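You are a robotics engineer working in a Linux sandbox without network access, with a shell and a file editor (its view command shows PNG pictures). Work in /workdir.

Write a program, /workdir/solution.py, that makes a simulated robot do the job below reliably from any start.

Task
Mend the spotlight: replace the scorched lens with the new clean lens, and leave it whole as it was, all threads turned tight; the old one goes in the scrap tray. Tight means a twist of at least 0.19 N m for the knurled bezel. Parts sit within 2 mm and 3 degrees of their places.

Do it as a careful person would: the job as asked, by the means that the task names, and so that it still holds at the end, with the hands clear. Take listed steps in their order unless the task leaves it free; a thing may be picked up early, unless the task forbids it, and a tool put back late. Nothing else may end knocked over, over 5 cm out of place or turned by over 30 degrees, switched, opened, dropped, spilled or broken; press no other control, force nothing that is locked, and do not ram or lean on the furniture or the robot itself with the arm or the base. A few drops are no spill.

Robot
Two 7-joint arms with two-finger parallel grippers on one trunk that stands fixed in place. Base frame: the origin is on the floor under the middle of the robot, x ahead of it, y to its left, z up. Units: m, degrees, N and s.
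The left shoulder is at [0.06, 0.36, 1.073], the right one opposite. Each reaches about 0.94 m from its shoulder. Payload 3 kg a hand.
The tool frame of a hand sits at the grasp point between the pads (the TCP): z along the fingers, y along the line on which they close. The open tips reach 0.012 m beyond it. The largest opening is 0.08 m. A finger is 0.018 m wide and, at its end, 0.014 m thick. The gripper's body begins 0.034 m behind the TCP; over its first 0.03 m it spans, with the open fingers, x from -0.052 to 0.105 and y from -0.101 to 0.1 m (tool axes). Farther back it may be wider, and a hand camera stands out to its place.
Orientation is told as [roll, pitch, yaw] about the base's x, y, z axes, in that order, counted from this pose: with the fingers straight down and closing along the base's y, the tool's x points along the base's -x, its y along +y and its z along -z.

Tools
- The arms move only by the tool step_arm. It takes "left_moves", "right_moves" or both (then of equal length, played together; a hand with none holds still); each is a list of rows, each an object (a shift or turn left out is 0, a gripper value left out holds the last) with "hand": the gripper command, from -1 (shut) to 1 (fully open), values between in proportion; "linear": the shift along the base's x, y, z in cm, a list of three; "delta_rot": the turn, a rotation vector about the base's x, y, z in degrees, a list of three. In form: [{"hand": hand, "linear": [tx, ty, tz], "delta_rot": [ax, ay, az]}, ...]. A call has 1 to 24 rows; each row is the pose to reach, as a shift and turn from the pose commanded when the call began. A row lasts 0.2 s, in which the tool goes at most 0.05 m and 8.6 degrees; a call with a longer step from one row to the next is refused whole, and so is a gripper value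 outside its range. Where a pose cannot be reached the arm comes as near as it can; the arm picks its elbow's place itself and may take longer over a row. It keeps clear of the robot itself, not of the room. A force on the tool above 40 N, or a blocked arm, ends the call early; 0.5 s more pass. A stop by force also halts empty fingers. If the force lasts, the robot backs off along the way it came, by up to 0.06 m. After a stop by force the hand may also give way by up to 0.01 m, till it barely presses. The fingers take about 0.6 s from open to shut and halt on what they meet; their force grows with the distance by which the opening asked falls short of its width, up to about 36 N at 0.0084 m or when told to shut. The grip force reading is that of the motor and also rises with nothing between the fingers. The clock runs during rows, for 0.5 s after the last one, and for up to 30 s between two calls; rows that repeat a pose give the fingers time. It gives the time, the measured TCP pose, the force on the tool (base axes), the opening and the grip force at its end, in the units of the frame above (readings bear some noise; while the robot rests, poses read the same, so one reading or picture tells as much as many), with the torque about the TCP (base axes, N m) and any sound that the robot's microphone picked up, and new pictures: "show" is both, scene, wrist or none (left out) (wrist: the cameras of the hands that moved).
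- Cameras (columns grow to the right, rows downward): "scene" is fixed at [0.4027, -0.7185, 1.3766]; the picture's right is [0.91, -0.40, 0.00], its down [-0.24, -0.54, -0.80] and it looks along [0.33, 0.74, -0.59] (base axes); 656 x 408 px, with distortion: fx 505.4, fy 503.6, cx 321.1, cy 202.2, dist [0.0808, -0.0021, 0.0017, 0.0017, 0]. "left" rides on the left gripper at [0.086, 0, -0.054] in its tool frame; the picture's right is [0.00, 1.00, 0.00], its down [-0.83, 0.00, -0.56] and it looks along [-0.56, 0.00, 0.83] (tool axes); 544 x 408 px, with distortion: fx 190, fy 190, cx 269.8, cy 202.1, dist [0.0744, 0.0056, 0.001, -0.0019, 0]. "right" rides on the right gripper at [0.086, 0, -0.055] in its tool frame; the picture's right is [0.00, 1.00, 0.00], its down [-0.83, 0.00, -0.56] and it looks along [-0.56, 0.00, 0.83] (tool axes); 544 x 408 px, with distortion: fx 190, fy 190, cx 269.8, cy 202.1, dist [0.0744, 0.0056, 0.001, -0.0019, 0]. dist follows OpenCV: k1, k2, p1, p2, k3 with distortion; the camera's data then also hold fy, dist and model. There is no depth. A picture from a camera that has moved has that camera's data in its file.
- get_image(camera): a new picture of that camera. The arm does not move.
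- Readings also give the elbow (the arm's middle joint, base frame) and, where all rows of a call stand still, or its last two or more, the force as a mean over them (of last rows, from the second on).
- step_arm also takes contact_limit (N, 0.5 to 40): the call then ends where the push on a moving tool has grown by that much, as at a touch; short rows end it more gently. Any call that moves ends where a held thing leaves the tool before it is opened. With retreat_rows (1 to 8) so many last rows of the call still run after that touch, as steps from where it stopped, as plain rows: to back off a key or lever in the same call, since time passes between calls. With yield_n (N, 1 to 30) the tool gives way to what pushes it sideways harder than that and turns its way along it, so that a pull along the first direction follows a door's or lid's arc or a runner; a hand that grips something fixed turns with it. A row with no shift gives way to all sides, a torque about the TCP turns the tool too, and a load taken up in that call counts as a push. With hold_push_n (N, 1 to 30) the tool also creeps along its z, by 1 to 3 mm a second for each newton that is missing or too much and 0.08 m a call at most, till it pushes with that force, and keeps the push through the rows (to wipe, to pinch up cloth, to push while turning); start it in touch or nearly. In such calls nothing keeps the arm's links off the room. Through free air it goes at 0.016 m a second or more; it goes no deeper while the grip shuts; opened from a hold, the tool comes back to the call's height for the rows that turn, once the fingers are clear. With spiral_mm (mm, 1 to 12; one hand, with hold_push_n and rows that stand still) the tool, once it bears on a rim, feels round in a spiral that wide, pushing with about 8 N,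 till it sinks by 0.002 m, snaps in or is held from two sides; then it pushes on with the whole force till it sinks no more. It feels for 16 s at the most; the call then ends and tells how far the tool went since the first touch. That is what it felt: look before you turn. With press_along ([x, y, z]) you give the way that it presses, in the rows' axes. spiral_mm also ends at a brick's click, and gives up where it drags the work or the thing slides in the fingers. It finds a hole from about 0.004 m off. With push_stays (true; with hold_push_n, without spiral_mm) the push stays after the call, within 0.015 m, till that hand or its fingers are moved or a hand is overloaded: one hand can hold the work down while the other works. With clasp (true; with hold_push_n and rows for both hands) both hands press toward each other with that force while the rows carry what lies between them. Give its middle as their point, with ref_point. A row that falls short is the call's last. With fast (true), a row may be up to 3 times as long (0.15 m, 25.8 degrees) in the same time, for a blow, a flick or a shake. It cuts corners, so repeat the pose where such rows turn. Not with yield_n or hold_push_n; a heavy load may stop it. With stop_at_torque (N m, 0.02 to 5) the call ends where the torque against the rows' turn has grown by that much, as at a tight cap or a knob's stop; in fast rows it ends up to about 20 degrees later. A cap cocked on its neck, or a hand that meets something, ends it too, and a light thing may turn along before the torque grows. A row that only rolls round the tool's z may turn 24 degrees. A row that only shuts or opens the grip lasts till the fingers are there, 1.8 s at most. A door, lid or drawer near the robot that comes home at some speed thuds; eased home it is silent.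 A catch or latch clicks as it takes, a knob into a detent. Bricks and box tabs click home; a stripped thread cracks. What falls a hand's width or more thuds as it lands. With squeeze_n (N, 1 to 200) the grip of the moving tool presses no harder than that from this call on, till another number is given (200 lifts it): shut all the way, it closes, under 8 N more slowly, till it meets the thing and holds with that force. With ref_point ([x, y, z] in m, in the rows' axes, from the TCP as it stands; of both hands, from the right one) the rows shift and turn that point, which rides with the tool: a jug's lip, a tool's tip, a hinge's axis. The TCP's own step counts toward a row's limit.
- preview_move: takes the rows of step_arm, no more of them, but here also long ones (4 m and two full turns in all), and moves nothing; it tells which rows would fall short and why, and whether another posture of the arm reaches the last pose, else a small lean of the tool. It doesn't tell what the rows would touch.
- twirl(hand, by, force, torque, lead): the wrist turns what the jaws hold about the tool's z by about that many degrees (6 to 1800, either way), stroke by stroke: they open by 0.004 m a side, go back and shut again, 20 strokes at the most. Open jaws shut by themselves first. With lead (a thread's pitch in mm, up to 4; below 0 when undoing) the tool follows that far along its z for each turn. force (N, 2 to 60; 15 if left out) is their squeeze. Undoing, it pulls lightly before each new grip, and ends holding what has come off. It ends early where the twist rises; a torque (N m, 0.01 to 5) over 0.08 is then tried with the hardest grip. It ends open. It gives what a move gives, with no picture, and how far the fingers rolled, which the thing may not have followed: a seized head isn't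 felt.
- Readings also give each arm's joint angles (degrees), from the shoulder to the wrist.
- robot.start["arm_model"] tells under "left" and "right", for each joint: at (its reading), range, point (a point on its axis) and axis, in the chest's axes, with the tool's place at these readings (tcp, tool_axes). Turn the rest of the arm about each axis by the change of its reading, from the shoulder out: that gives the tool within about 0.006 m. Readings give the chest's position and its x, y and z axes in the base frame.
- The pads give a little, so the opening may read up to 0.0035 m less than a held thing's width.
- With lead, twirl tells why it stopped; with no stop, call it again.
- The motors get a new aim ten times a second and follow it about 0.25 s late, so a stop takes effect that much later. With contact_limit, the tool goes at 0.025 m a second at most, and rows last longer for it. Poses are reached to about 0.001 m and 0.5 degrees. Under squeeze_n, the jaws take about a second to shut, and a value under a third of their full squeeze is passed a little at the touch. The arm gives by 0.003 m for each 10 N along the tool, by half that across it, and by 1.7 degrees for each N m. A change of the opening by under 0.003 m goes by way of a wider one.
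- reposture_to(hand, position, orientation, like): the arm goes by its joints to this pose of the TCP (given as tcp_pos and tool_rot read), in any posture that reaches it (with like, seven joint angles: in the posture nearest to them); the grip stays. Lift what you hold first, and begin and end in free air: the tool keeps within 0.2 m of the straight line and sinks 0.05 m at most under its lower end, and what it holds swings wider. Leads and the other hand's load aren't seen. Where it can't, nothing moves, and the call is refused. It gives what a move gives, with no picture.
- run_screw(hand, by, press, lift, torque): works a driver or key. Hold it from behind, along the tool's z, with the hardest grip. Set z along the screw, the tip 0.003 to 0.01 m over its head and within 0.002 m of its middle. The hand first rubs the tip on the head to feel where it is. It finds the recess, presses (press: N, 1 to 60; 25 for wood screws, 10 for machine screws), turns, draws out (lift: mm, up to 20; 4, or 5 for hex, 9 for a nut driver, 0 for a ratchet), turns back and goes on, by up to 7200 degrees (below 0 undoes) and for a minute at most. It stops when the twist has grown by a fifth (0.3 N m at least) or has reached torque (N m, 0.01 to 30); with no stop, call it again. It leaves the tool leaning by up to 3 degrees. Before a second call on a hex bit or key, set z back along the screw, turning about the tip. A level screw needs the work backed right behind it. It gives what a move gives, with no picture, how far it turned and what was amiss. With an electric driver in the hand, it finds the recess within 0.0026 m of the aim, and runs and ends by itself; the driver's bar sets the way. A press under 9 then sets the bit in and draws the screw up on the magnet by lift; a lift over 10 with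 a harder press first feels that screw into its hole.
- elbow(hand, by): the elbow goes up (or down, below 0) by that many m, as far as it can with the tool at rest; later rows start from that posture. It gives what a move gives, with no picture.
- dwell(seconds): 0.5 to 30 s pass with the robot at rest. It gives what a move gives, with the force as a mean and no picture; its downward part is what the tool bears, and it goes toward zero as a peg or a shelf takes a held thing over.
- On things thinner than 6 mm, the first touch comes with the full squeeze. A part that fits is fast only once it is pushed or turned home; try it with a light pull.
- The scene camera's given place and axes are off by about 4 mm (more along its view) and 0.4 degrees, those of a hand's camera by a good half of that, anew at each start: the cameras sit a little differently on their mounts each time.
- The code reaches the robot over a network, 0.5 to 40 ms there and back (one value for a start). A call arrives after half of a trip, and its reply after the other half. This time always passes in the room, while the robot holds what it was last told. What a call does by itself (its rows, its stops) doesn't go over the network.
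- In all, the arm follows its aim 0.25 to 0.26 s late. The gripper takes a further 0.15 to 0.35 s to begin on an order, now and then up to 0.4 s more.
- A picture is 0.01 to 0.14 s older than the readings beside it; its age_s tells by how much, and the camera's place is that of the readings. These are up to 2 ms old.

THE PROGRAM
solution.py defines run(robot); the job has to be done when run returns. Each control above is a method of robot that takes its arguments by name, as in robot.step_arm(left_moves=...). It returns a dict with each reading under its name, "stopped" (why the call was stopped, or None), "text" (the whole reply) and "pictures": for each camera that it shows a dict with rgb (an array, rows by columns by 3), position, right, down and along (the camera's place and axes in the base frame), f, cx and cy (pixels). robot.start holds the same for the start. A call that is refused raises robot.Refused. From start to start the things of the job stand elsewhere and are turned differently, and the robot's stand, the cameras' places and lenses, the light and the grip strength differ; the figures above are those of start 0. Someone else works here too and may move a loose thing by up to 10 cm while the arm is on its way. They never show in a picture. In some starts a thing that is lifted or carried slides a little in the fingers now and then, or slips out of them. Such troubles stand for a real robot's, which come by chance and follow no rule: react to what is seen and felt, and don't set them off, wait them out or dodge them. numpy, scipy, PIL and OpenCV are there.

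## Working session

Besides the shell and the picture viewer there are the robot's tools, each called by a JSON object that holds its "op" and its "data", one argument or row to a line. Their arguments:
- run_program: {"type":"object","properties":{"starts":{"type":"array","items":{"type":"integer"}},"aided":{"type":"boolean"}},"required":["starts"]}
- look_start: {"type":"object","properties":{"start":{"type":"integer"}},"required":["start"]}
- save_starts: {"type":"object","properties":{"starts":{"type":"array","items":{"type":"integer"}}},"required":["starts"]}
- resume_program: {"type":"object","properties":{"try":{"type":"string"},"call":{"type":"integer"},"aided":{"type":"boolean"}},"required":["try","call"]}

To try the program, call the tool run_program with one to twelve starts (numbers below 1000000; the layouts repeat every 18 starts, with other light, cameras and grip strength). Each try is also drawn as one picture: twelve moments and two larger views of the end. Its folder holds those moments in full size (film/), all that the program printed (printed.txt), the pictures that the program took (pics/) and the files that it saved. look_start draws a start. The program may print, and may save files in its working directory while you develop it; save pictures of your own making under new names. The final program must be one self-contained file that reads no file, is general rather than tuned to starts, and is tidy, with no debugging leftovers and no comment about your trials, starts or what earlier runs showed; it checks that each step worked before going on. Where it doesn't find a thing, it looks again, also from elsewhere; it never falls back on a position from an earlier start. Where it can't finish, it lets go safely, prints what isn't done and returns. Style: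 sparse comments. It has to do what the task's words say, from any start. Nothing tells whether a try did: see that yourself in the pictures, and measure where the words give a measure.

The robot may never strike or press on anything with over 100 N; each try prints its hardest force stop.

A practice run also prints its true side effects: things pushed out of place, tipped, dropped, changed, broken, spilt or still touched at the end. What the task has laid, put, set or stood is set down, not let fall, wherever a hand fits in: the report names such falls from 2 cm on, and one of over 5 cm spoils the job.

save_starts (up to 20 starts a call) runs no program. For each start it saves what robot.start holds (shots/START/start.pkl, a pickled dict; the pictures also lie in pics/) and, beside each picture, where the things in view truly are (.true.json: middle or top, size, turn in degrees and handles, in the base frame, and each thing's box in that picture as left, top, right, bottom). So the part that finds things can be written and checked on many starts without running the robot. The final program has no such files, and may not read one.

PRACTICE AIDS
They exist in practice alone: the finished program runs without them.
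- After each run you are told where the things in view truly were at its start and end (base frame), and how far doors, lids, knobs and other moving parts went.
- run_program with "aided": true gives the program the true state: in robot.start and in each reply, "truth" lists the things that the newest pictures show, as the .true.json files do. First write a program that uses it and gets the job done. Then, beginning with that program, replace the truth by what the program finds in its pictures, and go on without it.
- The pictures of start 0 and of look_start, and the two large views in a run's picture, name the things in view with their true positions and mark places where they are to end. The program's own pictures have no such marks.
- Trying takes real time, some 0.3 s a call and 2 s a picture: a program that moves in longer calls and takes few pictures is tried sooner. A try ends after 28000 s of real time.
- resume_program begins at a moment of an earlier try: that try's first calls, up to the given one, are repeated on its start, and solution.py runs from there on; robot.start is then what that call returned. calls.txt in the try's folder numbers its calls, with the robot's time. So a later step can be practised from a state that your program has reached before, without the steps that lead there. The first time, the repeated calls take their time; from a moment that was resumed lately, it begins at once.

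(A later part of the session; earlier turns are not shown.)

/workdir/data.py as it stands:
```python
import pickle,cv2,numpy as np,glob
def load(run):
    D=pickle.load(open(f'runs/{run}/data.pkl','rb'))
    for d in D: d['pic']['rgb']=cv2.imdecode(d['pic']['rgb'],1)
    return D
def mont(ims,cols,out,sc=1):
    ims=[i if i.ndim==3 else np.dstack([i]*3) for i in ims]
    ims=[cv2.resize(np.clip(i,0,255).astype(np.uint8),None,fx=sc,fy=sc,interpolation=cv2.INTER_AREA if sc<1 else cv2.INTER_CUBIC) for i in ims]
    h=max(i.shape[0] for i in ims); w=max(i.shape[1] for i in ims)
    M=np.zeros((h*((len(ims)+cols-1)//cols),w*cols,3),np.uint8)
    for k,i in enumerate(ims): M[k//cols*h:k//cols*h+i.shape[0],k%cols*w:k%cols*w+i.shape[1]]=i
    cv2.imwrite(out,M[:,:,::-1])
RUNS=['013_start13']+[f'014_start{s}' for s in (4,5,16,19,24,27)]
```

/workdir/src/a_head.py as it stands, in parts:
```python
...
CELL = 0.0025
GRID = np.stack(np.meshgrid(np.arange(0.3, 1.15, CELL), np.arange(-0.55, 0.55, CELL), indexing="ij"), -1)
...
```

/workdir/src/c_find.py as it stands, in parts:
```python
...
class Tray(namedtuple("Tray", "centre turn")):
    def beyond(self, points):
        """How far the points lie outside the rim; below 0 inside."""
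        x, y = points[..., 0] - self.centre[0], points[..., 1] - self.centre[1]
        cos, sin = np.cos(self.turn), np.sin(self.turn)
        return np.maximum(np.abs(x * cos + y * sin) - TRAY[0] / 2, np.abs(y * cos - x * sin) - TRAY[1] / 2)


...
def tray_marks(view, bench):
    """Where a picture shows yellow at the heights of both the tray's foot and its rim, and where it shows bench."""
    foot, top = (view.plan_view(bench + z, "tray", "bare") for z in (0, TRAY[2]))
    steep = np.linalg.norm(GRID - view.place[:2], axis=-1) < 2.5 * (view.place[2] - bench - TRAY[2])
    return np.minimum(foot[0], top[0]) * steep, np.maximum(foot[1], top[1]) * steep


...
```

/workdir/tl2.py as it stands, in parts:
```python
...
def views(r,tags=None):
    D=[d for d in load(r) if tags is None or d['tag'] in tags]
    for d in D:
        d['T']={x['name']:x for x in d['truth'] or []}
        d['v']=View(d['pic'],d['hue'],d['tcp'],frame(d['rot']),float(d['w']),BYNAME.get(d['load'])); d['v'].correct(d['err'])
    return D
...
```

View /workdir/runs/018_start22/film.png

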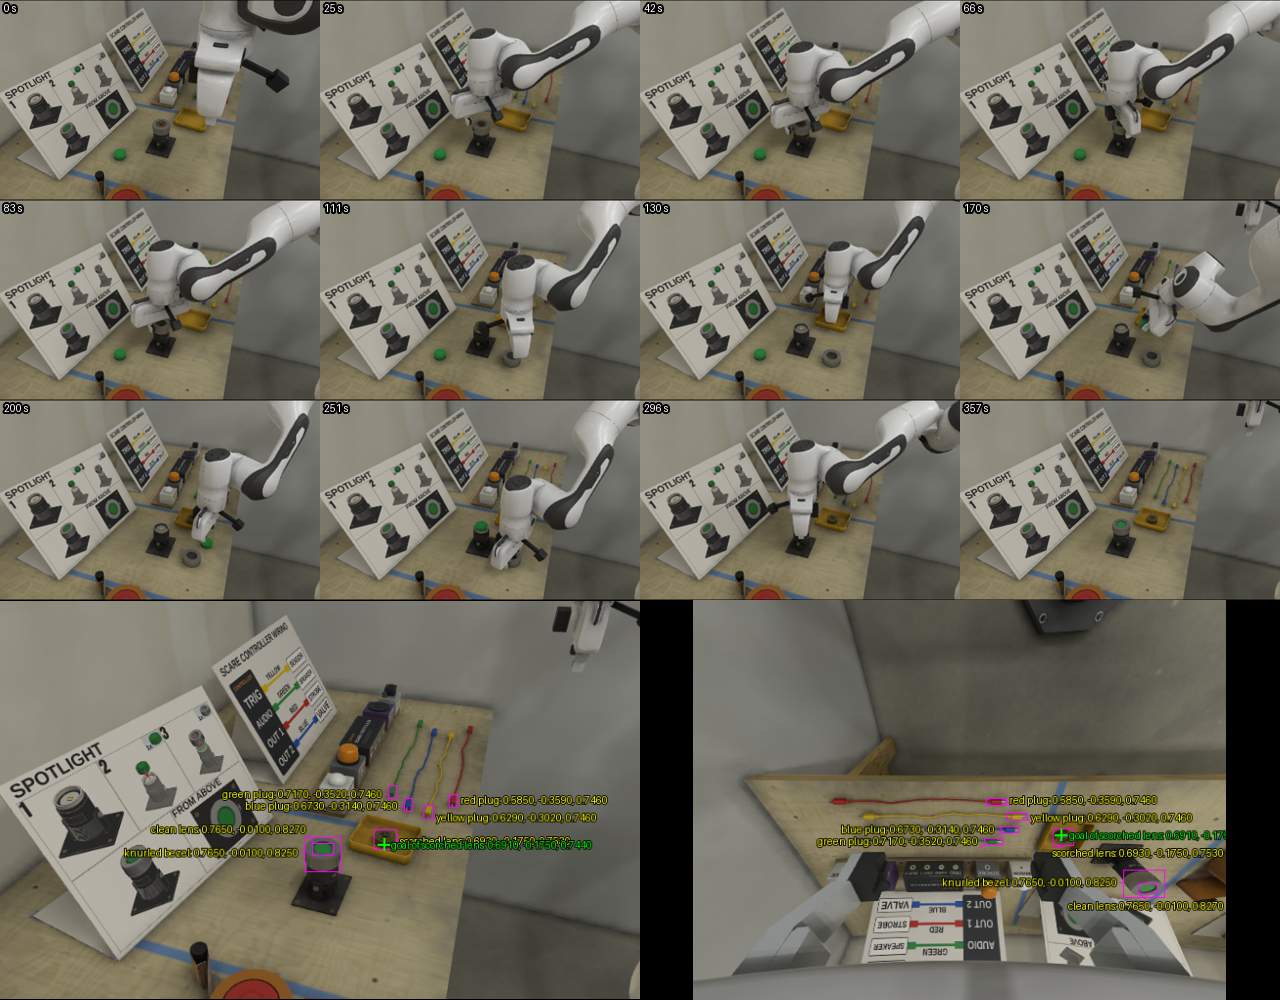

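{"op": "run_program", "data": {
  "starts": [36,37,38,39,41,42,43,52],
  "aided": true
}}

```text
start 36: the program ran to its end; ended at 344 s after 241 calls; force stops 0; side effects: none; picture: runs/019_start36/film.png
truly, at the start (base frame, m): clean lens middle [0.786, 0.0, 0.749], turned 145.0 degrees; knurled bezel middle [0.765, -0.11, 0.825], turned -90.0 degrees; scorched lens middle [0.765, -0.11, 0.827], turned -90.0 degrees; scrap top [0.66, -0.25, 0.744], turned -91.0 degrees; yellow plug middle [0.629, -0.402, 0.746], turned -90.0 degrees; red plug middle [0.585, -0.459, 0.746], turned -90.0 degrees; blue plug middle [0.673, -0.414, 0.746], turned -90.0 degrees; scrap tray middle [0.66, -0.25, 0.752], turned -91.0 degrees; green plug middle [0.717, -0.452, 0.746], turned -90.0 degrees; glow paint jar middle [0.67, 0.28, 0.767], turned -90.0 degrees; red tape gun middle [0.734, 0.156, 0.769], turned 2.0 degrees; cobweb pack middle [0.77, 0.28, 0.758], turned -2.0 degrees
truly, at the end (base frame, m): clean lens middle [0.765, -0.111, 0.827], turned 162.0 degrees; knurled bezel middle [0.765, -0.11, 0.825], turned 30.0 degrees; scorched lens middle [0.665, -0.253, 0.753], turned -99.0 degrees; scrap top [0.66, -0.25, 0.744], turned -91.0 degrees; red plug middle [0.585, -0.459, 0.746], turned -90.0 degrees; wall kit carton back bottom flap middle [0.626, 0.45, 0.751], turned to 0.0 degrees (shut 90.0, open 0.0); yellow plug middle [0.629, -0.402, 0.746], turned -90.0 degrees; wall kit carton right bottom flap middle [0.63, 0.42, 0.744], turned to -0.0 degrees (shut 90.0, open 0.0); blue plug middle [0.673, -0.414, 0.746], turned -90.0 degrees; wall kit carton front bottom flap middle [0.626, 0.6, 0.742], turned to 0.0 degrees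 (shut 90.0, open 0.0); wall kit carton left bottom flap middle [0.63, 0.63, 0.748], turned to 0.0 degrees (shut 90.0, open 0.0); glow paint jar middle [0.67, 0.28, 0.767], turned -90.0 degrees; wall kit carton back wall middle [0.715, 0.45, 0.751], turned to 178.0 degrees (shut 90.0, open 0.0); green plug middle [0.717, -0.452, 0.746], turned -90.0 degrees; wall kit carton right wall middle [0.715, 0.42, 0.744], turned to 2.0 degrees (shut 90.0, open 0.0); scrap tray middle [0.66, -0.25, 0.752], turned -91.0 degrees
truly, parts that move: wall kit carton right bottom flap turns from 90 (shut) to 0 (open) degrees: -0 at the start, -0 to -0 on the way, -0 at the end; wall kit carton right wall turns from 90 (shut) to 0 (open) degrees: 2 at the start, 2 to 2 on the way, 2 at the end; wall kit carton back bottom flap turns from 90 (shut) to 0 (open) degrees: 0 at the start, 0 to 0 on the way, 0 at the end; wall kit carton back wall turns from 90 (shut) to 0 (open) degrees: 178 at the start, 178 to 178 on the way, 178 at the end; wall kit carton front bottom flap turns from 90 (shut) to 0 (open) degrees: 0 at the start, 0 to 0 on the way, 0 at the end; wall kit carton left bottom flap turns from 90 (shut) to 0 (open) degrees: 0 at the start, 0 to 0 on the way, 0 at the end; wall kit carton right top flap turns from 90 (shut) to 0 (open) degrees: -0 at the start, -0 to -0 on the way, -0 at the end
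Done: the clean lens is in, the bezel is tight and the scorched lens is in the tray.

start 37: the program ran to its end; ended at 287 s after 193 calls; force stops 0; side effects: none; picture: runs/019_start37/film.png
truly, at the start (base frame, m): clean lens middle [0.701, -0.041, 0.749], turned 137.0 degrees; knurled bezel middle [0.815, -0.11, 0.825], turned -90.0 degrees; scorched lens middle [0.815, -0.11, 0.827], turned -90.0 degrees; scrap top [0.72, -0.211, 0.744], turned -119.0 degrees; glow paint jar middle [0.72, 0.28, 0.767], turned -90.0 degrees; red tape gun middle [0.784, 0.156, 0.769], turned 2.0 degrees; cobweb pack middle [0.82, 0.28, 0.758], turned -2.0 degrees; wall kit carton right bottom flap middle [0.68, 0.42, 0.744], turned to -0.0 degrees (shut 90.0, open 0.0); yellow plug middle [0.679, -0.402, 0.746], turned -90.0 degrees; scrap tray middle [0.72, -0.211, 0.752], turned -119.0 degrees; wall kit carton back bottom flap middle [0.676, 0.45, 0.751], turned to 0.0 degrees (shut 90.0, open 0.0); red plug middle [0.635, -0.459, 0.746], turned -90.0 degrees; wall kit carton right wall middle [0.765, 0.42, 0.744], turned to 2.0 degrees (shut 90.0, open 0.0); blue plug middle [0.723, -0.414, 0.746], turned -90.0 degrees; wall kit carton back wall middle [0.765, 0.45, 0.751], turned to 178.0 degrees (shut 90.0, open 0.0); marking tape roll middle [0.92, 0.28, 0.752], turned 0.0 degrees
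truly, at the end (base frame, m): clean lens middle [0.816, -0.11, 0.827], turned 137.0 degrees; knurled bezel middle [0.815, -0.11, 0.825], turned 25.0 degrees; scorched lens middle [0.723, -0.212, 0.753], turned -93.0 degrees; scrap top [0.72, -0.211, 0.744], turned -119.0 degrees; red plug middle [0.635, -0.459, 0.746], turned -90.0 degrees; wall kit carton back bottom flap middle [0.676, 0.45, 0.751], turned to 0.0 degrees (shut 90.0, open 0.0); yellow plug middle [0.679, -0.402, 0.746], turned -90.0 degrees; wall kit carton right bottom flap middle [0.68, 0.42, 0.744], turned to -0.0 degrees (shut 90.0, open 0.0); wall kit carton front bottom flap middle [0.676, 0.6, 0.742], turned to 0.0 degrees (shut 90.0, open 0.0); blue plug middle [0.723, -0.414, 0.746], turned -90.0 degrees; wall kit carton left bottom flap middle [0.68, 0.63, 0.748], turned to 0.0 degrees (shut 90.0, open 0.0); glow paint jar middle [0.72, 0.28, 0.767], turned -90.0 degrees
truly, parts that move: wall kit carton right bottom flap turns from 90 (shut) to 0 (open) degrees: -0 at the start, -0 to -0 on the way, -0 at the end; wall kit carton back bottom flap turns from 90 (shut) to 0 (open) degrees: 0 at the start, 0 to 0 on the way, 0 at the end; wall kit carton right wall turns from 90 (shut) to 0 (open) degrees: 2 at the start, 2 to 2 on the way, 2 at the end; wall kit carton back wall turns from 90 (shut) to 0 (open) degrees: 178 at the start, 178 to 178 on the way, 178 at the end; wall kit carton front bottom flap turns from 90 (shut) to 0 (open) degrees: 0 at the start, 0 to 0 on the way, 0 at the end; wall kit carton left bottom flap turns from 90 (shut) to 0 (open) degrees: 0 at the start, 0 to 0 on the way, 0 at the end
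Done: the clean lens is in, the bezel is tight and the scorched lens is in the tray.

start 38: the program ran to its end; ended at 375 s after 247 calls; force stops 0; side effects: none; picture: runs/019_start38/film.png
truly, at the start (base frame, m): clean lens middle [0.699, -0.059, 0.749], turned 51.0 degrees; knurled bezel middle [0.765, 0.09, 0.825], turned -90.0 degrees; scorched lens middle [0.765, 0.09, 0.827], turned -90.0 degrees; scrap top [0.64, 0.078, 0.744], turned -167.0 degrees; yellow plug middle [0.629, -0.202, 0.746], turned -90.0 degrees; blue plug middle [0.673, -0.214, 0.746], turned -90.0 degrees; red plug middle [0.585, -0.259, 0.746], turned -90.0 degrees; green plug middle [0.717, -0.252, 0.746], turned -90.0 degrees; scrap tray middle [0.64, 0.078, 0.752], turned -167.0 degrees; red tape gun middle [0.734, 0.356, 0.769], turned 2.0 degrees; glow paint jar middle [0.67, 0.48, 0.767], turned -90.0 degrees
truly, at the end (base frame, m): clean lens middle [0.766, 0.09, 0.827], turned 71.0 degrees; knurled bezel middle [0.765, 0.09, 0.825], turned 41.0 degrees; scorched lens middle [0.642, 0.077, 0.753], turned -92.0 degrees; scrap top [0.64, 0.078, 0.744], turned -167.0 degrees; glow paint jar middle [0.67, 0.48, 0.767], turned -90.0 degrees; red plug middle [0.585, -0.259, 0.746], turned -90.0 degrees; wall kit carton right bottom flap middle [0.63, 0.62, 0.744], turned to -0.0 degrees (shut 90.0, open 0.0); wall kit carton back bottom flap middle [0.626, 0.65, 0.751], turned to 0.0 degrees (shut 90.0, open 0.0); yellow plug middle [0.629, -0.202, 0.746], turned -90.0 degrees
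truly, parts that move: wall kit carton right bottom flap turns from 90 (shut) to 0 (open) degrees: -0 at the start, -0 to -0 on the way, -0 at the end; wall kit carton back bottom flap turns from 90 (shut) to 0 (open) degrees: 0 at the start, 0 to 0 on the way, 0 at the end; wall kit carton right wall turns from 90 (shut) to 0 (open) degrees: 2 at the start, 2 to 2 on the way, 2 at the end; wall kit carton back wall turns from 90 (shut) to 0 (open) degrees: 178 at the start, 178 to 178 on the way, 178 at the end; wall kit carton back top flap turns from 90 (shut) to 0 (open) degrees: 0 at the start, 0 to 0 on the way, 0 at the end
Done: the clean lens is in, the bezel is tight and the scorched lens is in the tray.

start 39: the program ran to its end; ended at 353 s after 253 calls; force stops 0; side effects: none; picture: runs/019_start39/film.png
truly, at the start (base frame, m): clean lens middle [0.668, 0.138, 0.749], turned 85.0 degrees; knurled bezel middle [0.765, -0.01, 0.825], turned -90.0 degrees; scorched lens middle [0.765, -0.01, 0.827], turned -90.0 degrees; scrap top [0.669, -0.17, 0.744], turned -70.0 degrees; glow paint jar middle [0.67, 0.38, 0.767], turned -90.0 degrees; yellow plug middle [0.629, -0.302, 0.746], turned -90.0 degrees; blue plug middle [0.673, -0.314, 0.746], turned -90.0 degrees; scrap tray middle [0.669, -0.17, 0.752], turned -70.0 degrees; red plug middle [0.585, -0.359, 0.746], turned -90.0 degrees; red tape gun middle [0.734, 0.256, 0.769], turned 2.0 degrees; green plug middle [0.717, -0.352, 0.746], turned -90.0 degrees; cobweb pack middle [0.77, 0.38, 0.758], turned -2.0 degrees; wall kit carton right bottom flap middle [0.63, 0.52, 0.744], turned to -0.0 degrees (shut 90.0, open 0.0); wall kit carton back bottom flap middle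 [0.626, 0.55, 0.751], turned to 0.0 degrees (shut 90.0, open 0.0); wall kit carton right wall middle [0.715, 0.52, 0.744], turned to 2.0 degrees (shut 90.0, open 0.0); marking tape roll middle [0.87, 0.38, 0.752], turned 0.0 degrees
truly, at the end (base frame, m): clean lens middle [0.765, -0.01, 0.827], turned 62.0 degrees; knurled bezel middle [0.765, -0.01, 0.825], turned -10.0 degrees; scorched lens middle [0.673, -0.172, 0.753], turned -71.0 degrees; scrap top [0.669, -0.17, 0.744], turned -70.0 degrees; red plug middle [0.585, -0.359, 0.746], turned -90.0 degrees; wall kit carton back bottom flap middle [0.626, 0.55, 0.751], turned to 0.0 degrees (shut 90.0, open 0.0); wall kit carton right bottom flap middle [0.63, 0.52, 0.744], turned to -0.0 degrees (shut 90.0, open 0.0); glow paint jar middle [0.67, 0.38, 0.767], turned -90.0 degrees; yellow plug middle [0.629, -0.302, 0.746], turned -90.0 degrees; blue plug middle [0.673, -0.314, 0.746], turned -90.0 degrees; wall kit carton right wall middle [0.715, 0.52, 0.744], turned to 2.0 degrees (shut 90.0, open 0.0); wall kit carton back wall middle [0.715, 0.55, 0.751], turned to 178.0 degrees (shut 90.0, open 0.0); green plug middle [0.717, -0.352, 0.746], turned -90.0 degrees
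truly, parts that move: wall kit carton right bottom flap turns from 90 (shut) to 0 (open) degrees: -0 at the start, -0 to -0 on the way, -0 at the end; wall kit carton back bottom flap turns from 90 (shut) to 0 (open) degrees: 0 at the start, 0 to 0 on the way, 0 at the end; wall kit carton right wall turns from 90 (shut) to 0 (open) degrees: 2 at the start, 2 to 2 on the way, 2 at the end; wall kit carton back wall turns from 90 (shut) to 0 (open) degrees: 178 at the start, 178 to 178 on the way, 178 at the end; wall kit carton right top flap turns from 90 (shut) to 0 (open) degrees: -0 at the start, -0 to -0 on the way, -0 at the end; wall kit carton back top flap turns from 90 (shut) to 0 (open) degrees: 0 at the start, 0 to 0 on the way, 0 at the end
Done: the clean lens is in, the bezel is tight and the scorched lens is in the tray.

start 41: the program ran to its end; ended at 328 s after 239 calls; force stops 0; side effects: none; picture: runs/019_start41/film.png
truly, at the start (base frame, m): clean lens middle [0.819, -0.035, 0.749], turned 7.0 degrees; knurled bezel middle [0.765, 0.09, 0.825], turned -90.0 degrees; scorched lens middle [0.765, 0.09, 0.827], turned -90.0 degrees; scrap top [0.633, 0.095, 0.744], turned 27.0 degrees; red tape gun middle [0.734, 0.356, 0.769], turned 2.0 degrees; glow paint jar middle [0.67, 0.48, 0.767], turned -90.0 degrees; yellow plug middle [0.629, -0.202, 0.746], turned -90.0 degrees; scrap tray middle [0.633, 0.095, 0.752], turned 27.0 degrees; red plug middle [0.585, -0.259, 0.746], turned -90.0 degrees; blue plug middle [0.673, -0.214, 0.746], turned -90.0 degrees; green plug middle [0.717, -0.252, 0.746], turned -90.0 degrees; cobweb pack middle [0.77, 0.48, 0.758], turned -2.0 degrees
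truly, at the end (base frame, m): clean lens middle [0.764, 0.09, 0.827], turned 19.0 degrees; knurled bezel middle [0.765, 0.09, 0.825], turned 22.0 degrees; scorched lens middle [0.632, 0.097, 0.753], turned -93.0 degrees; scrap top [0.633, 0.095, 0.744], turned 27.0 degrees; glow paint jar middle [0.67, 0.48, 0.767], turned -90.0 degrees; red plug middle [0.585, -0.259, 0.746], turned -90.0 degrees; wall kit carton back bottom flap middle [0.626, 0.65, 0.751], turned to 0.0 degrees (shut 90.0, open 0.0); yellow plug middle [0.629, -0.202, 0.746], turned -90.0 degrees
truly, parts that move: wall kit carton back bottom flap turns from 90 (shut) to 0 (open) degrees: 0 at the start, 0 to 0 on the way, 0 at the end
Done: the clean lens is in, the bezel is tight and the scorched lens is in the tray.

start 42: the program ran to its end; ended at 318 s after 220 calls; force stops 0; side effects: none; picture: runs/019_start42/film.png
truly, at the start (base frame, m): clean lens middle [0.735, -0.131, 0.749], turned -161.0 degrees; knurled bezel middle [0.765, -0.01, 0.825], turned -90.0 degrees; scorched lens middle [0.765, -0.01, 0.827], turned -90.0 degrees; scrap top [0.669, 0.058, 0.744], turned 158.0 degrees; red tape gun middle [0.734, 0.256, 0.769], turned 2.0 degrees; glow paint jar middle [0.67, 0.38, 0.767], turned -90.0 degrees; yellow plug middle [0.629, -0.302, 0.746], turned -90.0 degrees; scrap tray middle [0.669, 0.058, 0.752], turned 158.0 degrees; cobweb pack middle [0.77, 0.38, 0.758], turned -2.0 degrees; red plug middle [0.585, -0.359, 0.746], turned -90.0 degrees; blue plug middle [0.673, -0.314, 0.746], turned -90.0 degrees; green plug middle [0.717, -0.352, 0.746], turned -90.0 degrees; marking tape roll middle [0.87, 0.38, 0.752], turned 0.0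 degrees; wall kit carton right bottom flap middle [0.63, 0.52, 0.744], turned to -0.0 degrees (shut 90.0, open 0.0); wall kit carton right wall middle [0.715, 0.52, 0.744], turned to 2.0 degrees (shut 90.0, open 0.0); wall kit carton back bottom flap middle [0.626, 0.55, 0.751], turned to 0.0 degrees (shut 90.0, open 0.0)
truly, at the end (base frame, m): clean lens middle [0.765, -0.01, 0.827], turned -161.0 degrees; knurled bezel middle [0.765, -0.01, 0.825], turned -135.0 degrees; scorched lens middle [0.669, 0.057, 0.753], turned -119.0 degrees; scrap top [0.669, 0.058, 0.744], turned 158.0 degrees; red plug middle [0.585, -0.359, 0.746], turned -90.0 degrees; wall kit carton back bottom flap middle [0.626, 0.55, 0.751], turned to 0.0 degrees (shut 90.0, open 0.0); wall kit carton right bottom flap middle [0.63, 0.52, 0.744], turned to -0.0 degrees (shut 90.0, open 0.0); glow paint jar middle [0.67, 0.38, 0.767], turned -90.0 degrees; yellow plug middle [0.629, -0.302, 0.746], turned -90.0 degrees; blue plug middle [0.673, -0.314, 0.746], turned -90.0 degrees; wall kit carton right wall middle [0.715, 0.52, 0.744], turned to 2.0 degrees (shut 90.0, open 0.0); wall kit carton back wall middle [0.715, 0.55, 0.751], turned to 178.0 degrees (shut 90.0, open 0.0); green plug middle [0.717, -0.352, 0.746], turned -90.0 degrees
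truly, parts that move: wall kit carton right bottom flap turns from 90 (shut) to 0 (open) degrees: -0 at the start, -0 to -0 on the way, -0 at the end; wall kit carton right wall turns from 90 (shut) to 0 (open) degrees: 2 at the start, 2 to 2 on the way, 2 at the end; wall kit carton back bottom flap turns from 90 (shut) to 0 (open) degrees: 0 at the start, 0 to 0 on the way, 0 at the end; wall kit carton back wall turns from 90 (shut) to 0 (open) degrees: 178 at the start, 178 to 178 on the way, 178 at the end
Done: the clean lens is in, the bezel is tight and the scorched lens is in the tray.

start 43: the program ran to its end; ended at 280 s after 204 calls; force stops 0; side effects: none; picture: runs/019_start43/film.png
truly, at the start (base frame, m): clean lens middle [0.662, 0.055, 0.749], turned 75.0 degrees; knurled bezel middle [0.765, 0.09, 0.825], turned -90.0 degrees; scorched lens middle [0.765, 0.09, 0.827], turned -90.0 degrees; scrap top [0.707, -0.058, 0.744], turned -92.0 degrees; yellow plug middle [0.629, -0.202, 0.746], turned -90.0 degrees; red tape gun middle [0.734, 0.356, 0.769], turned 2.0 degrees; blue plug middle [0.673, -0.214, 0.746], turned -90.0 degrees; red plug middle [0.585, -0.259, 0.746], turned -90.0 degrees; green plug middle [0.717, -0.252, 0.746], turned -90.0 degrees; scrap tray middle [0.707, -0.058, 0.752], turned -92.0 degrees; glow paint jar middle [0.67, 0.48, 0.767], turned -90.0 degrees; cobweb pack middle [0.77, 0.48, 0.758], turned -2.0 degrees
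truly, at the end (base frame, m): clean lens middle [0.765, 0.09, 0.827], turned 75.0 degrees; knurled bezel middle [0.765, 0.09, 0.825], turned -57.0 degrees; scorched lens middle [0.708, -0.061, 0.753], turned -94.0 degrees; scrap top [0.707, -0.058, 0.744], turned -92.0 degrees; red plug middle [0.585, -0.259, 0.746], turned -90.0 degrees; yellow plug middle [0.629, -0.202, 0.746], turned -90.0 degrees
Done: the clean lens is in, the bezel is tight and the scorched lens is in the tray.

start 52: the program ran to its end; ended at 335 s after 223 calls; force stops 0; side effects: none; picture: runs/019_start52/film.png
truly, at the start (base frame, m): clean lens middle [0.66, 0.147, 0.749], turned -68.0 degrees; knurled bezel middle [0.765, 0.04, 0.825], turned -90.0 degrees; scorched lens middle [0.765, 0.04, 0.827], turned -90.0 degrees; scrap top [0.773, -0.096, 0.744], turned -67.0 degrees; yellow plug middle [0.629, -0.252, 0.746], turned -90.0 degrees; red plug middle [0.585, -0.309, 0.746], turned -90.0 degrees; blue plug middle [0.673, -0.264, 0.746], turned -90.0 degrees; green plug middle [0.717, -0.302, 0.746], turned -90.0 degrees; scrap tray middle [0.773, -0.096, 0.752], turned -67.0 degrees; glow paint jar middle [0.67, 0.43, 0.767], turned -90.0 degrees; red tape gun middle [0.734, 0.306, 0.769], turned 2.0 degrees
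truly, at the end (base frame, m): clean lens middle [0.765, 0.04, 0.827], turned -73.0 degrees; knurled bezel middle [0.765, 0.04, 0.825], turned 25.0 degrees; scorched lens middle [0.772, -0.095, 0.753], turned 177.0 degrees; scrap top [0.773, -0.096, 0.744], turned -67.0 degrees; red plug middle [0.585, -0.309, 0.746], turned -90.0 degrees; yellow plug middle [0.629, -0.252, 0.746], turned -90.0 degrees; blue plug middle [0.673, -0.264, 0.746], turned -90.0 degrees
truly, parts that move: wall kit carton right bottom flap turns from 90 (shut) to 0 (open) degrees: -0 at the start, -0 to -0 on the way, -0 at the end; wall kit carton back bottom flap turns from 90 (shut) to 0 (open) degrees: 0 at the start, 0 to 0 on the way, 0 at the end; wall kit carton right wall turns from 90 (shut) to 0 (open) degrees: 2 at the start, 2 to 2 on the way, 2 at the end; wall kit carton back wall turns from 90 (shut) to 0 (open) degrees: 178 at the start, 178 to 178 on the way, 178 at the end
Done: the clean lens is in, the bezel is tight and the scorched lens is in the tray.
```

```bash
cd /workdir && ls runs | tail -12 && mkdir -p keep && cp -r src keep/src_v1; for s in 36 37 38 39 41 42 43 52; do echo "--- $s"; grep -v "truth\|cand\|==\|spotlight \[" runs/019_start$s/log.txt | cut -c1-150 | sed 's/array//g; s/  */ /g'; done
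```

```text
016_start27
017_start27
018_start22
018_start27
019_start36
019_start37
019_start38
019_start39
019_start41
019_start42
019_start43
019_start52
--- 36
[23 34.4] calibrated 0.7397 [ 0.7647 -0.1102] [ 0.6907 -0.7518 2.1194 -1.6366 -1.3049 -0.5719]
[62 92.7] aside bezel 0 [ 0.6625 -0.0475 0.7562] [ 0. 0. 187.4148] [-42, -43, -45, -43, -45, -11, -43, -33]
[79 116.0] plan tray (5, 'right', ([ 0.6625, -0.2525, 0.7634]), ([ 0. , 0. , 180.1105]))
[86 127.7] plan clean lens (43, 'right', ([ 0.7852, -0.0009, 0.7624]), ([ 0. , -12. , 46.3443]))
[100 148.1] aside clean lens 3 [ 0.8 -0.225 0.7654] [ 0. -12. 60.3341] [-40, -13, -38, -30, -18, 222, -26, -17]
[101 152.0] HEARD ['heard: thud', 'stopped in row 14 (right hand): the held thing left the tool; the commanded pose is now the measured one']
[101 152.0] HITCH fit_clean_lens Slipped(Part(name='clean lens', radius=0.0204, height=0.0146, inner=0.0153, rise=0.003, foot=0.0087, grip=0.011), arr
[104 155.8] plan clean lens (41, 'right', ([ 0.7872, -0.0048, 0.7624]), ([ 0. , -12. , 46.0351]))
[123 176.8] aside clean lens 3 [ 0.8 -0.225 0.7654] [ 0. -12. 60.3341] [-40, -13, -38, -30, -18, 222, -26, -17]
[131 191.9] plan clean lens (2, 'right', ([ 0.7999, -0.2242, 0.7594]), ([ 0. , 0. , 140.3964]))
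[135 198.1] tray Tray(centre=([ 0.6625, -0.25 ]), turn=np.float64(1.5707963267948966))
[146 215.2] in hand clean lens [0.1344 0.0039 0.1789] 0.9 0.5
[150 220.6] seat clean lens -0.9 [-0.0262 -0.1971 -0.8787]
[159 231.5] lens 0.0939 [-0.5114 -0.0353] 0.57
[159 231.5] plan bezel (1, 'right', ([ 0.6629, -0.048 , 0.7562]), ([ 0. , 0. , 107.3597]))
[173 252.0] in hand bezel [ 0. -0.006 -0. ] 0.2 0.62
[178 261.6] seat bezel -1.0 [ 0.2779 0.2931 -1. ]
[236 336.7] screwed 1082.3160591352098 0.2
--- 37
[23 34.4] calibrated 0.7397 [ 0.815 -0.1099] [ 1.1311 -2.2435 4.3636 -3.8475 -1.5817 -0.7099]
[63 94.2] aside bezel 0 [ 0.6375 -0.08 0.7562] [ 0. 0. 185.8583] [5, -11, -23, -9, -26, -23, 395, 396]
[81 119.6] plan tray (5, 'right', ([ 0.7225, -0.2125, 0.7634]), ([ 0. , 0. , 182.5435]))
[88 131.7] plan clean lens (0, 'right', ([ 0.7022, -0.0406, 0.7594]), ([ 0. , 0. , 186.4385]))
[102 153.4] in hand clean lens [0.4882 0.0001 0.6661] 0.2 0.51
[107 159.6] seat clean lens -0.3 [ 0.3445 -0.4171 -0.2661]
[115 170.4] lens 0.094 [ 0.0504 -0.2254] 0.47
[115 170.4] plan bezel (0, 'right', ([ 0.6362, -0.0799, 0.7562]), ([ 0. , 0. , 185.9135]))
[130 192.8] in hand bezel [-0.1734 0.0164 -0.2727] 0.2 0.61
[135 201.5] seat bezel -0.1 [-0.2113 -0.4069 -0.1274]
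[188 279.2] screwed 1081.0181516016505 0.1
--- 38
[23 33.7] calibrated 0.74 [0.7648 0.0902] [ 1.616 -2.0637 3.6844 -4.9874 -1.7569 -0.5674]
[66 99.5] aside bezel 1 [0.6175 0.205 0.7565] [ 0. 0. 54.4695] [-14, 249, -7, -34, 488, 614, -33, -12]
[85 125.9] plan tray (5, 'left', ([0.6425, 0.0775, 0.7637]), ([ 0. , 0. , 44.1317]))
[92 137.6] plan clean lens (3, 'left', ([ 0.6987, -0.0602, 0.7597]), ([ 0. , 0. , -83.3399]))
[107 163.4] in hand clean lens [1.4812 0.0325 5.1135] 0.1 0.51
[107 163.4] aside clean lens 13 [0.7275 0.2025 0.7597] [ 0. 0. -63.2702] [-19, 225, 464, 593, -7, 356, 364, -19]
[114 176.9] tray None
[114 176.9] HITCH fit_clean_lens Hitch('the clean lens has slid in the fingers')
[114 176.9] plan clean lens (12, 'left', ([0.7283, 0.2033, 0.7597]), ([ 0. , 0. , -63.1918]))
[118 181.1] tray Tray(centre=([0.6425, 0.075 ]), turn=np.float64(0.2617993877991494))
[122 187.5] tray None
[131 200.7] tray Tray(centre=([0.6425, 0.0775]), turn=np.float64(0.2617993877991494))
[131 200.7] in hand clean lens [0.3707 0.0314 0.5117] 0.8 0.48
[135 206.3] seat clean lens -0.5 [ 0.7913 -0.1957 -0.5119]
[143 217.8] lens 0.0938 [ 1.072 -0.4202] 0.59
[143 217.8] plan bezel (0, 'left', ([0.6179, 0.2056, 0.7565]), ([ 0. , 0. , -55.4632]))
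[151 228.4] tray None
[151 228.4] plan bezel (48, 'left', ([0.6943, 0.2506, 0.7595]), ([ 0. , 30. , -99.7749]))
[155 233.7] tray None
[158 239.3] tray None
[162 245.9] aside bezel 1 [0.6175 0.205 0.7625] [ 0. 30. -95.5305] [-26, 215, -30, -10, -36, 276, -31, -29]
[164 250.3] tray None
[169 257.5] tray None
[169 257.5] plan bezel (1, 'left', ([0.6173, 0.2054, 0.7565]), ([ 0. , 0. , -55.4943]))
[173 263.2] tray Tray(centre=([0.64 , 0.0775]), turn=np.float64(0.17453292519943295))
[176 268.9] tray None
[185 283.1] tray Tray(centre=([0.645, 0.08 ]), turn=np.float64(0.17453292519943295))
[185 283.1] in hand bezel [ 0.0648 -0.0101 0.1013] 0.8 0.56
[188 289.4] seat bezel -0.2 [-0.0106 -0.1909 -0.2012]
[242 367.4] screwed 1082.559163043931 -0.2
--- 39
[23 35.7] calibrated 0.7401 [ 0.7648 -0.0101] [ 1.1641 0.2209 0.6157 -1.7862 -0.8602 -0.2241]
[69 98.8] aside bezel 1 [ 0.65 -0.045 0.7566] [ 0. 0. 158.1012] [-43, -43, -43, -40, -41, -43, -31, -39]
[89 125.3] plan tray (13, 'right', ([ 0.6725, -0.1725, 0.7638]), ([ 0. , 0. , 177.0265]))
[99 146.7] plan clean lens (46, 'right', ([0.6703, 0.136 , 0.7628]), ([ 0. , -22. , 89.1036]))
[114 166.5] aside clean lens 0 [0.62 0.055 0.7658] [ 0. -22. 66.5428] [-25, -41, -31, 125, -20, -8, -33, -33]
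[121 179.4] plan clean lens (0, 'right', ([0.619 , 0.0559, 0.7598]), ([ 0. , 0. , 66.6552]))
[139 203.8] in hand clean lens [-0.0277 0.0157 -0.0354] 0.3 0.45
[146 211.1] seat clean lens -0.1 [ 0.5244 0.4292 -0.0646]
[157 223.6] lens 0.0955 [0.1225 1.2401] 0.57
[157 223.6] plan bezel (0, 'right', ([ 0.6493, -0.0449, 0.7566]), ([ 0. , 0. , 58.139]))
[176 249.2] in hand bezel [-0.0001 0.0087 0.0001] 0.1 0.55
[184 261.7] seat bezel -0.1 [-0.5795 -0.5978 -0.1001]
[248 344.3] screwed 1082.4065781934169 -0.6
--- 41
[25 34.8] calibrated 0.7399 [0.7655 0.0901] [ 0.295 2.1307 1.433 -2.2532 -0.6673 -0.3407]
[70 98.7] aside bezel 0 [ 0.6875 -0.025 0.7564] [ 0. 0. 38.4649] [-14, -37, -22, -27, -12, -41, -17, 493]
[87 121.9] plan tray (5, 'left', ([0.6325, 0.0975, 0.7636]), ([ 0. , 0. , 35.364]))
[94 133.6] plan clean lens (50, 'left', ([ 0.8154, -0.0337, 0.7626]), ([ 0. , -22. , -27.5292]))
[108 152.0] aside clean lens 8 [0.72 0.18 0.7656] [ 0. -22. -15.2573] [92, 196, 124, 133, 175, 455, 159, -20]
[116 168.6] plan clean lens (9, 'left', ([0.7208, 0.1802, 0.7596]), ([ 0. , 0. , -45.2208]))
[136 193.5] in hand clean lens [-0.4821 0.0022 -0.6109] 0.5 0.52
[142 202.8] seat clean lens 0.1 [-1.2813 0.1011 0.1126]
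[152 214.7] lens 0.0942 [-0.1073 0.0353] 0.59
[152 214.7] plan bezel (2, 'left', ([ 0.6846, -0.0187, 0.7564]), ([ 0. , 0. , -81.2312]))
[168 236.7] tray Tray(centre=([0.635, 0.095]), turn=np.float64(0.4363323129985824))
[168 236.7] in hand bezel [ 0.4278 -0.001 0.5928] 0.1 0.54
[174 245.0] seat bezel 0.1 [-0.489 -0.1376 0.108 ]
[234 321.1] screwed 1083.2600236830453 -0.1
--- 42
[25 36.3] calibrated 0.7397 [ 0.7648 -0.0101] [ 2.6708 -1.2186 1.6451 -1.8246 -2.1658 -0.6767]
[69 98.8] aside bezel 7 [ 0.655 -0.1 0.7562] [ 0. 0. 33.5879] [-8, -8, -20, -11, -1, 5, 534, 535]
[88 127.0] plan tray (5, 'right', ([0.67 , 0.0575, 0.7634]), ([0. , 0. , 4.376]))
[95 138.8] plan clean lens (7, 'right', ([ 0.7348, -0.1333, 0.7594]), ([ 0. , 0. , 68.552]))
[110 163.1] tray Tray(centre=([0.67 , 0.0575]), turn=np.float64(2.792526803190927))
[110 163.1] in hand clean lens [ 0.5011 -0.0042 0.6581] 1.0 0.51
[117 175.3] seat clean lens 0.0 [-0.3208 -0.7817 0.0419]
[126 186.9] tray Tray(centre=([0.6725, 0.0575]), turn=np.float64(2.792526803190927))
[126 186.9] lens 0.094 [-0.0824 0. ] 0.59
[126 186.9] plan bezel (1, 'right', ([ 0.655 , -0.1003, 0.7562]), ([ 0. , 0. , 13.5661]))
[134 198.3] plan bezel (4, 'right', ([ 0.5865, -0.0483, 0.7562]), ([ 0. , 0. , 10.611]))
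[151 222.6] in hand bezel [0.5786 0.0167 0.853 ] 0.4 0.59
[155 229.5] seat bezel -0.1 [-0.1147 -0.1023 -0.052 ]
[215 310.2] screwed 1082.1887662295687 0.2
--- 43
[23 32.4] calibrated 0.7398 [0.7647 0.09 ] [ 0.5952 2.2732 6.2457 -2.4928 -1.7142 -0.8216]
[62 89.4] aside bezel 2 [0.66 0.1525 0.7563] [ 0. 0. -39.0941] [-41, 281, -39, -30, -41, -13, -9, -31]
[80 113.3] plan tray (5, 'left', ([ 0.7075, -0.06 , 0.7635]), ([ 0. , 0. , -42.9819]))
[87 126.3] plan clean lens (6, 'left', ([0.6594, 0.0535, 0.7595]), ([0. , 0. , 2.904]))
[102 148.1] in hand clean lens [0.3659 0.0017 0.4715] 0.2 0.49
[108 154.8] seat clean lens -0.5 [ 0.4287 0.0335 -0.4728]
[117 165.9] lens 0.094 [0. 0.2296] 0.58
[117 165.9] plan bezel (1, 'left', ([0.659 , 0.1529, 0.7563]), ([ 0. , 0. , -49.0951]))
[133 187.8] in hand bezel [-0.0749 -0.0032 -0.1103] 0.6 0.49
[140 196.6] seat bezel -0.5 [ 0.2389 -0.2083 -0.4896]
[199 271.6] screwed 1082.7256198590976 -0.1
--- 52
[23 32.8] calibrated 0.7398 [0.7649 0.0404] [-1.4911 0.045 1.385 -2.2865 2.2097 0.9237]
[62 94.3] aside bezel 0 [0.645 0.045 0.7563] [ 0. 0. 41.7033] [-45, -45, -13, -45, -8, 357, -43, -40]
[77 117.3] plan tray (42, 'left', ([ 0.775 , -0.095 , 0.7665]), ([ 0. , -22. , -52.4676]))
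[84 129.8] plan clean lens (37, 'right', ([0.6601, 0.1469, 0.7595]), ([ 0. , 0. , 100.1863]))
[98 154.6] aside clean lens 0 [ 0.625 -0.0575 0.7595] [ 0. 0. 98.1603] [-40, -36, -33, -28, -18, -30, -7, -22]
[105 167.2] plan clean lens (0, 'left', ([ 0.6246, -0.0577, 0.7595]), ([0. , 0. , 3.5131]))
[122 196.9] in hand clean lens [0.0555 0.0225 0.0723] 1.7 0.49
[127 202.9] seat clean lens 0.1 [ 0.3068 -0.2029 0.1277]
[135 213.3] lens 0.094 [ 0.7942 -0.1029] 0.57
[135 213.3] plan bezel (0, 'left', ([0.645 , 0.0454, 0.7563]), ([0. , 0. , 1.7364]))
[151 235.3] in hand bezel [ 0.1177 -0.0055 0.1721] 0.1 0.54
[155 241.8] seat bezel -0.1 [ 0.1463 -0.3311 -0.0723]
[218 326.8] screwed 1088.116244550625 0.0
```

```bash
cd /workdir && grep "^1[7-9] \|^2[0-3] \|^14[0-9] \|^15[0-7] \|^24[0-9] " runs/019_start39/moves.txt | cut -c1-170 | sed 's/  */ /g'; grep -A1 "^\[15[0-9]" runs/019_start39/log.txt | cut -c1-250; head -30 runs/019_start39/calls.txt | cut -c1-200 | tail -3
```

```text
17 r 28.0 2 {'show': 'wrist'} [ 0.7674 -0.012 0.8668] [ -0.1 0.3 -44. ] F [-0.1 -0.3 0.5] Mz 0.0 w 0.0799 
18 r 29.6 1 [ 0.7672 -0.0128 0.8607] [ -0.1 0.3 -44. ] F [-0.4 -0.2 -0.4] Mz -0.03 w 0.0799 
19 r 30.7 1 0.09999999999999987 [ 0.7671 -0.0128 0.8607] [ 0.3 -0.1 -44. ] F [ 0.2 0.1 -0.7] Mz -0.04 w 0.0442 
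20 r 31.4 1 [ 0.765 -0.0106 0.8609] [ 0.3 -0.1 -44. ] F [-0.2 0.4 0.4] Mz 0.0 w 0.0442 
21 r 34.1 17 {'contact_limit': 3} [ 0.7643 -0.0099 0.85 ] [ 0.2 -0.1 -44. ] F [ 0. -0.3 0.3] Mz 0.01 w 0.0442 ["stopped in row 11 (right hand): the force on the to
22 r 34.8 1 [ 0.7647 -0.0108 0.8627] [ 0.2 -0.1 -44. ] F [ 0.2 -0.3 -0.4] Mz -0.01 w 0.0442 
23 r 35.7 1 1.0 [ 0.7649 -0.0106 0.8633] [ 0.2 -0.1 -44. ] F [-0.2 0.4 -0.6] Mz -0.03 w 0.0797 
140 r 204.8 1 [ 0.7658 -0.0114 0.872 ] [-0.1 0. 66.5] F [-0.2 -0.4 -0.4] Mz 0.01 w 0.0407 
141 r 205.5 1 [ 0.7653 -0.0099 0.8725] [-0.2 0. 66.5] F [-0.3 0.4 -0.2] Mz 0.01 w 0.0407 
142 r 206.4 1 [ 0.7637 -0.0085 0.8509] [-0.1 0. 66.5] F [-0.2 -0.4 -0.5] Mz 0.01 w 0.0407 
143 r 207.1 1 [ 0.7645 -0.0095 0.8507] [-0.1 0. 66.5] F [ 0.2 -0.2 -0.7] Mz -0.02 w 0.0407 
144 r 207.8 1 [ 0.7656 -0.011 0.849 ] [-0.1 0. 66.5] F [-0.6 -0.3 -0.6] Mz -0.01 w 0.0407 
145 r 208.6 1 [ 0.7653 -0.0097 0.8499] [-0.1 0. 66.5] F [-0.9 0. 0.4] Mz 0.01 w 0.0407 
146 r 211.1 13 {'contact_limit': 3} [ 0.7653 -0.0097 0.8377] [-0.1 0. 66.5] F [-0.6 -0.4 -0.5] Mz 0.0 w 0.0407 ["stopped in row 10 (right hand): the force on the tool
147 r 212.2 1 0.5699999999999998 [ 0.7653 -0.0098 0.8376] [-0.1 0. 66.5] F [-0.4 0.4 -0.6] Mz -0.03 w 0.0627 
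148 r 212.9 1 [ 0.7667 -0.0104 0.8617] [-0.1 0. 66.5] F [-0.2 -0.3 -1. ] Mz -0.02 w 0.0627 
149 r 214.7 1 -0.1499999999999999 [ 0.7667 -0.0089 0.8631] [-0.1 0. 66.5] F [ 0.1 0.2 -1. ] Mz 0.03 w 0.0338 
150 r 215.4 1 [ 0.7659 -0.0101 0.863 ] [-0.1 0. 66.5] F [ 0. -0.2 0.6] Mz 0.02 w 0.0338 
151 r 216.1 1 [ 0.7641 -0.0101 0.8617] [-0.1 0. 66.5] F [0.5 0.4 0.4] Mz 0.0 w 0.0338 
152 r 216.8 1 [ 0.7655 -0.0102 0.8618] [-0.1 0. 66.5] F [ 0.3 -0.6 -0.1] Mz 0.01 w 0.0338 
153 r 217.6 1 [ 0.7638 -0.01 0.8613] [-0.1 0. 66.5] F [-0.1 0. 0.1] Mz 0.01 w 0.0338 
154 r 220.6 17 {'contact_limit': 3} [ 0.7625 -0.0097 0.8481] [-0.2 0. 66.5] F [ 0.4 -1.5 1.2] Mz -0.02 w 0.0337 ["stopped in row 13 (right hand): the force on the to
155 r 221.3 1 [ 0.7655 -0.0095 0.8634] [-0.1 0. 66.5] F [ 0.1 0.2 -0.4] Mz 0.0 w 0.0338 
156 r 222.7 1 1.0 [ 0.7654 -0.0107 0.864 ] [-0.1 0. 66.5] F [ 0.9 1.1 -0.6] Mz 0.01 w 0.0795 
157 r 223.6 2 {'show': 'wrist'} [ 0.7654 -0.0107 0.8639] [-0.1 0. 66.5] F [-0.3 0.4 -0.1] Mz -0.02 w 0.0795 
240 r 334.7 1 [ 0.7653 -0.0093 0.8632] [-0.1 -0.1 73.9] F [ 0.1 -0.1 -1. ] Mz 0.01 w 0.08 
241 r 336.8 1 0.09999999999999987 [ 0.7653 -0.0089 0.8632] [-0.1 -0.1 73.9] F [-0.4 0.2 -0.1] Mz -0.02 w 0.0441 
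242 r 337.5 1 [ 0.7653 -0.0089 0.8632] [-0.1 -0.1 73.9] F [-0.2 0.5 0.2] Mz -0.02 w 0.0441 
243 r 338.2 1 [ 0.7654 -0.0104 0.8616] [-0.1 -0.1 73.8] F [ 0.9 -0.4 0.3] Mz -0.01 w 0.0441 
244 r 338.9 1 [ 0.7643 -0.0105 0.8619] [-0.1 -0.1 73.8] F [ 0.1 -0.1 0.4] Mz 0.02 w 0.0441 
245 r 339.7 1 [ 0.7643 -0.0104 0.8618] [-0.1 -0.1 73.9] F [0. 0.2 0.5] Mz -0.03 w 0.0441 
246 r 342.4 17 {'contact_limit': 3} [ 0.7647 -0.0103 0.8494] [-0.1 -0.1 73.9] F [ 0.6 -0.5 0.4] Mz -0.03 w 0.0441 ["stopped in row 11 (right hand): the force on the to
247 r 343.2 1 [ 0.7633 -0.0105 0.8642] [-0.1 0. 73.8] F [-0.1 0.7 -0.5] Mz -0.01 w 0.0441 
248 r 344.3 1 1.0 [ 0.7633 -0.0105 0.8648] [-0.1 0. 73.8] F [-0.3 0.1 -0.7] Mz 0.01 w 0.0802 
249 r 345.0 1 [ 0.7638 -0.0104 0.8741] [ 0. 0. 73.8] F [ 0.4 -0.4 0.1] Mz 0.02 w 0.0802 
[157 223.6]       truth [('clean', [0.765, -0.01, 0.827], 0), ('knurl', [0.65, -0.045, 0.753], 0), ('scorc', [0.673, -0.172, 0.753], 0), ('scrap', [0.669, -0.17, 0.752], 0)]
[157 223.6]    lens 0.0955 [0.1225 1.2401] 0.57
[157 223.6] == screw the bezel on tight
[157 223.6]    plan bezel (0, 'right', array([ 0.6493, -0.0449,  0.7566]), array([ 0.   ,  0.   , 58.139]))
[161 229.0]       truth [('clean', [0.765, -0.01, 0.827], 0), ('knurl', [0.65, -0.045, 0.753], 0), ('scorc', [0.673, -0.172, 0.753], 0), ('scrap', [0.669, -0.17, 0.752], 0)]
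28 41.1 s step_arm
29 41.8 s step_arm
30 42.5 s step_arm
```

```bash
cd /workdir && cat > t7.py <<'EOF'
from tl2 import *
D=views('019_start38')
ims=[]
true=Tray(np.array([.64,.078]),np.radians(13))
for d in D:
    v=d['v']; y,b=tray_marks(v,.74); be=true.beyond(GRID)
    w=(b[be<-.008].sum()*CELL**2*1e4).round(1),(y[(be>.008)&(be<.1)].sum()*CELL**2*1e4).round(1)
    if sum(w)>2: print(d['tag'],d['cam'],d['tcp'].round(3),w)
    if d['tag'] in (114,151): ims+= [d['pic']['rgb'],np.dstack([v.masks['tray'],v.masks['bare'],v.masks['seen']])*255]
mont(ims,4,'tmp/a.png',.7)
EOF
python t7.py
```

```text
17 left [0.764 0.088 0.871] (np.float32(2.3), np.float32(0.0))
109 left [0.728 0.204 0.841] (np.float32(4.9), np.float32(0.0))
114 left [0.728 0.203 0.825] (np.float32(6.0), np.float32(0.0))
118 left [0.728 0.203 0.874] (np.float32(2.8), np.float32(0.0))
122 left [0.728 0.203 0.805] (np.float32(8.2), np.float32(0.0))
147 left [0.618 0.205 0.876] (np.float32(3.7), np.float32(0.0))
151 left [0.618 0.205 0.802] (np.float32(11.3), np.float32(0.0))
169 left [0.618 0.205 0.82 ] (np.float32(2.2), np.float32(0.0))
173 left [0.617 0.205 0.875] (np.float32(3.7), np.float32(0.0))
176 left [0.617 0.205 0.802] (np.float32(10.9), np.float32(0.0))
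```

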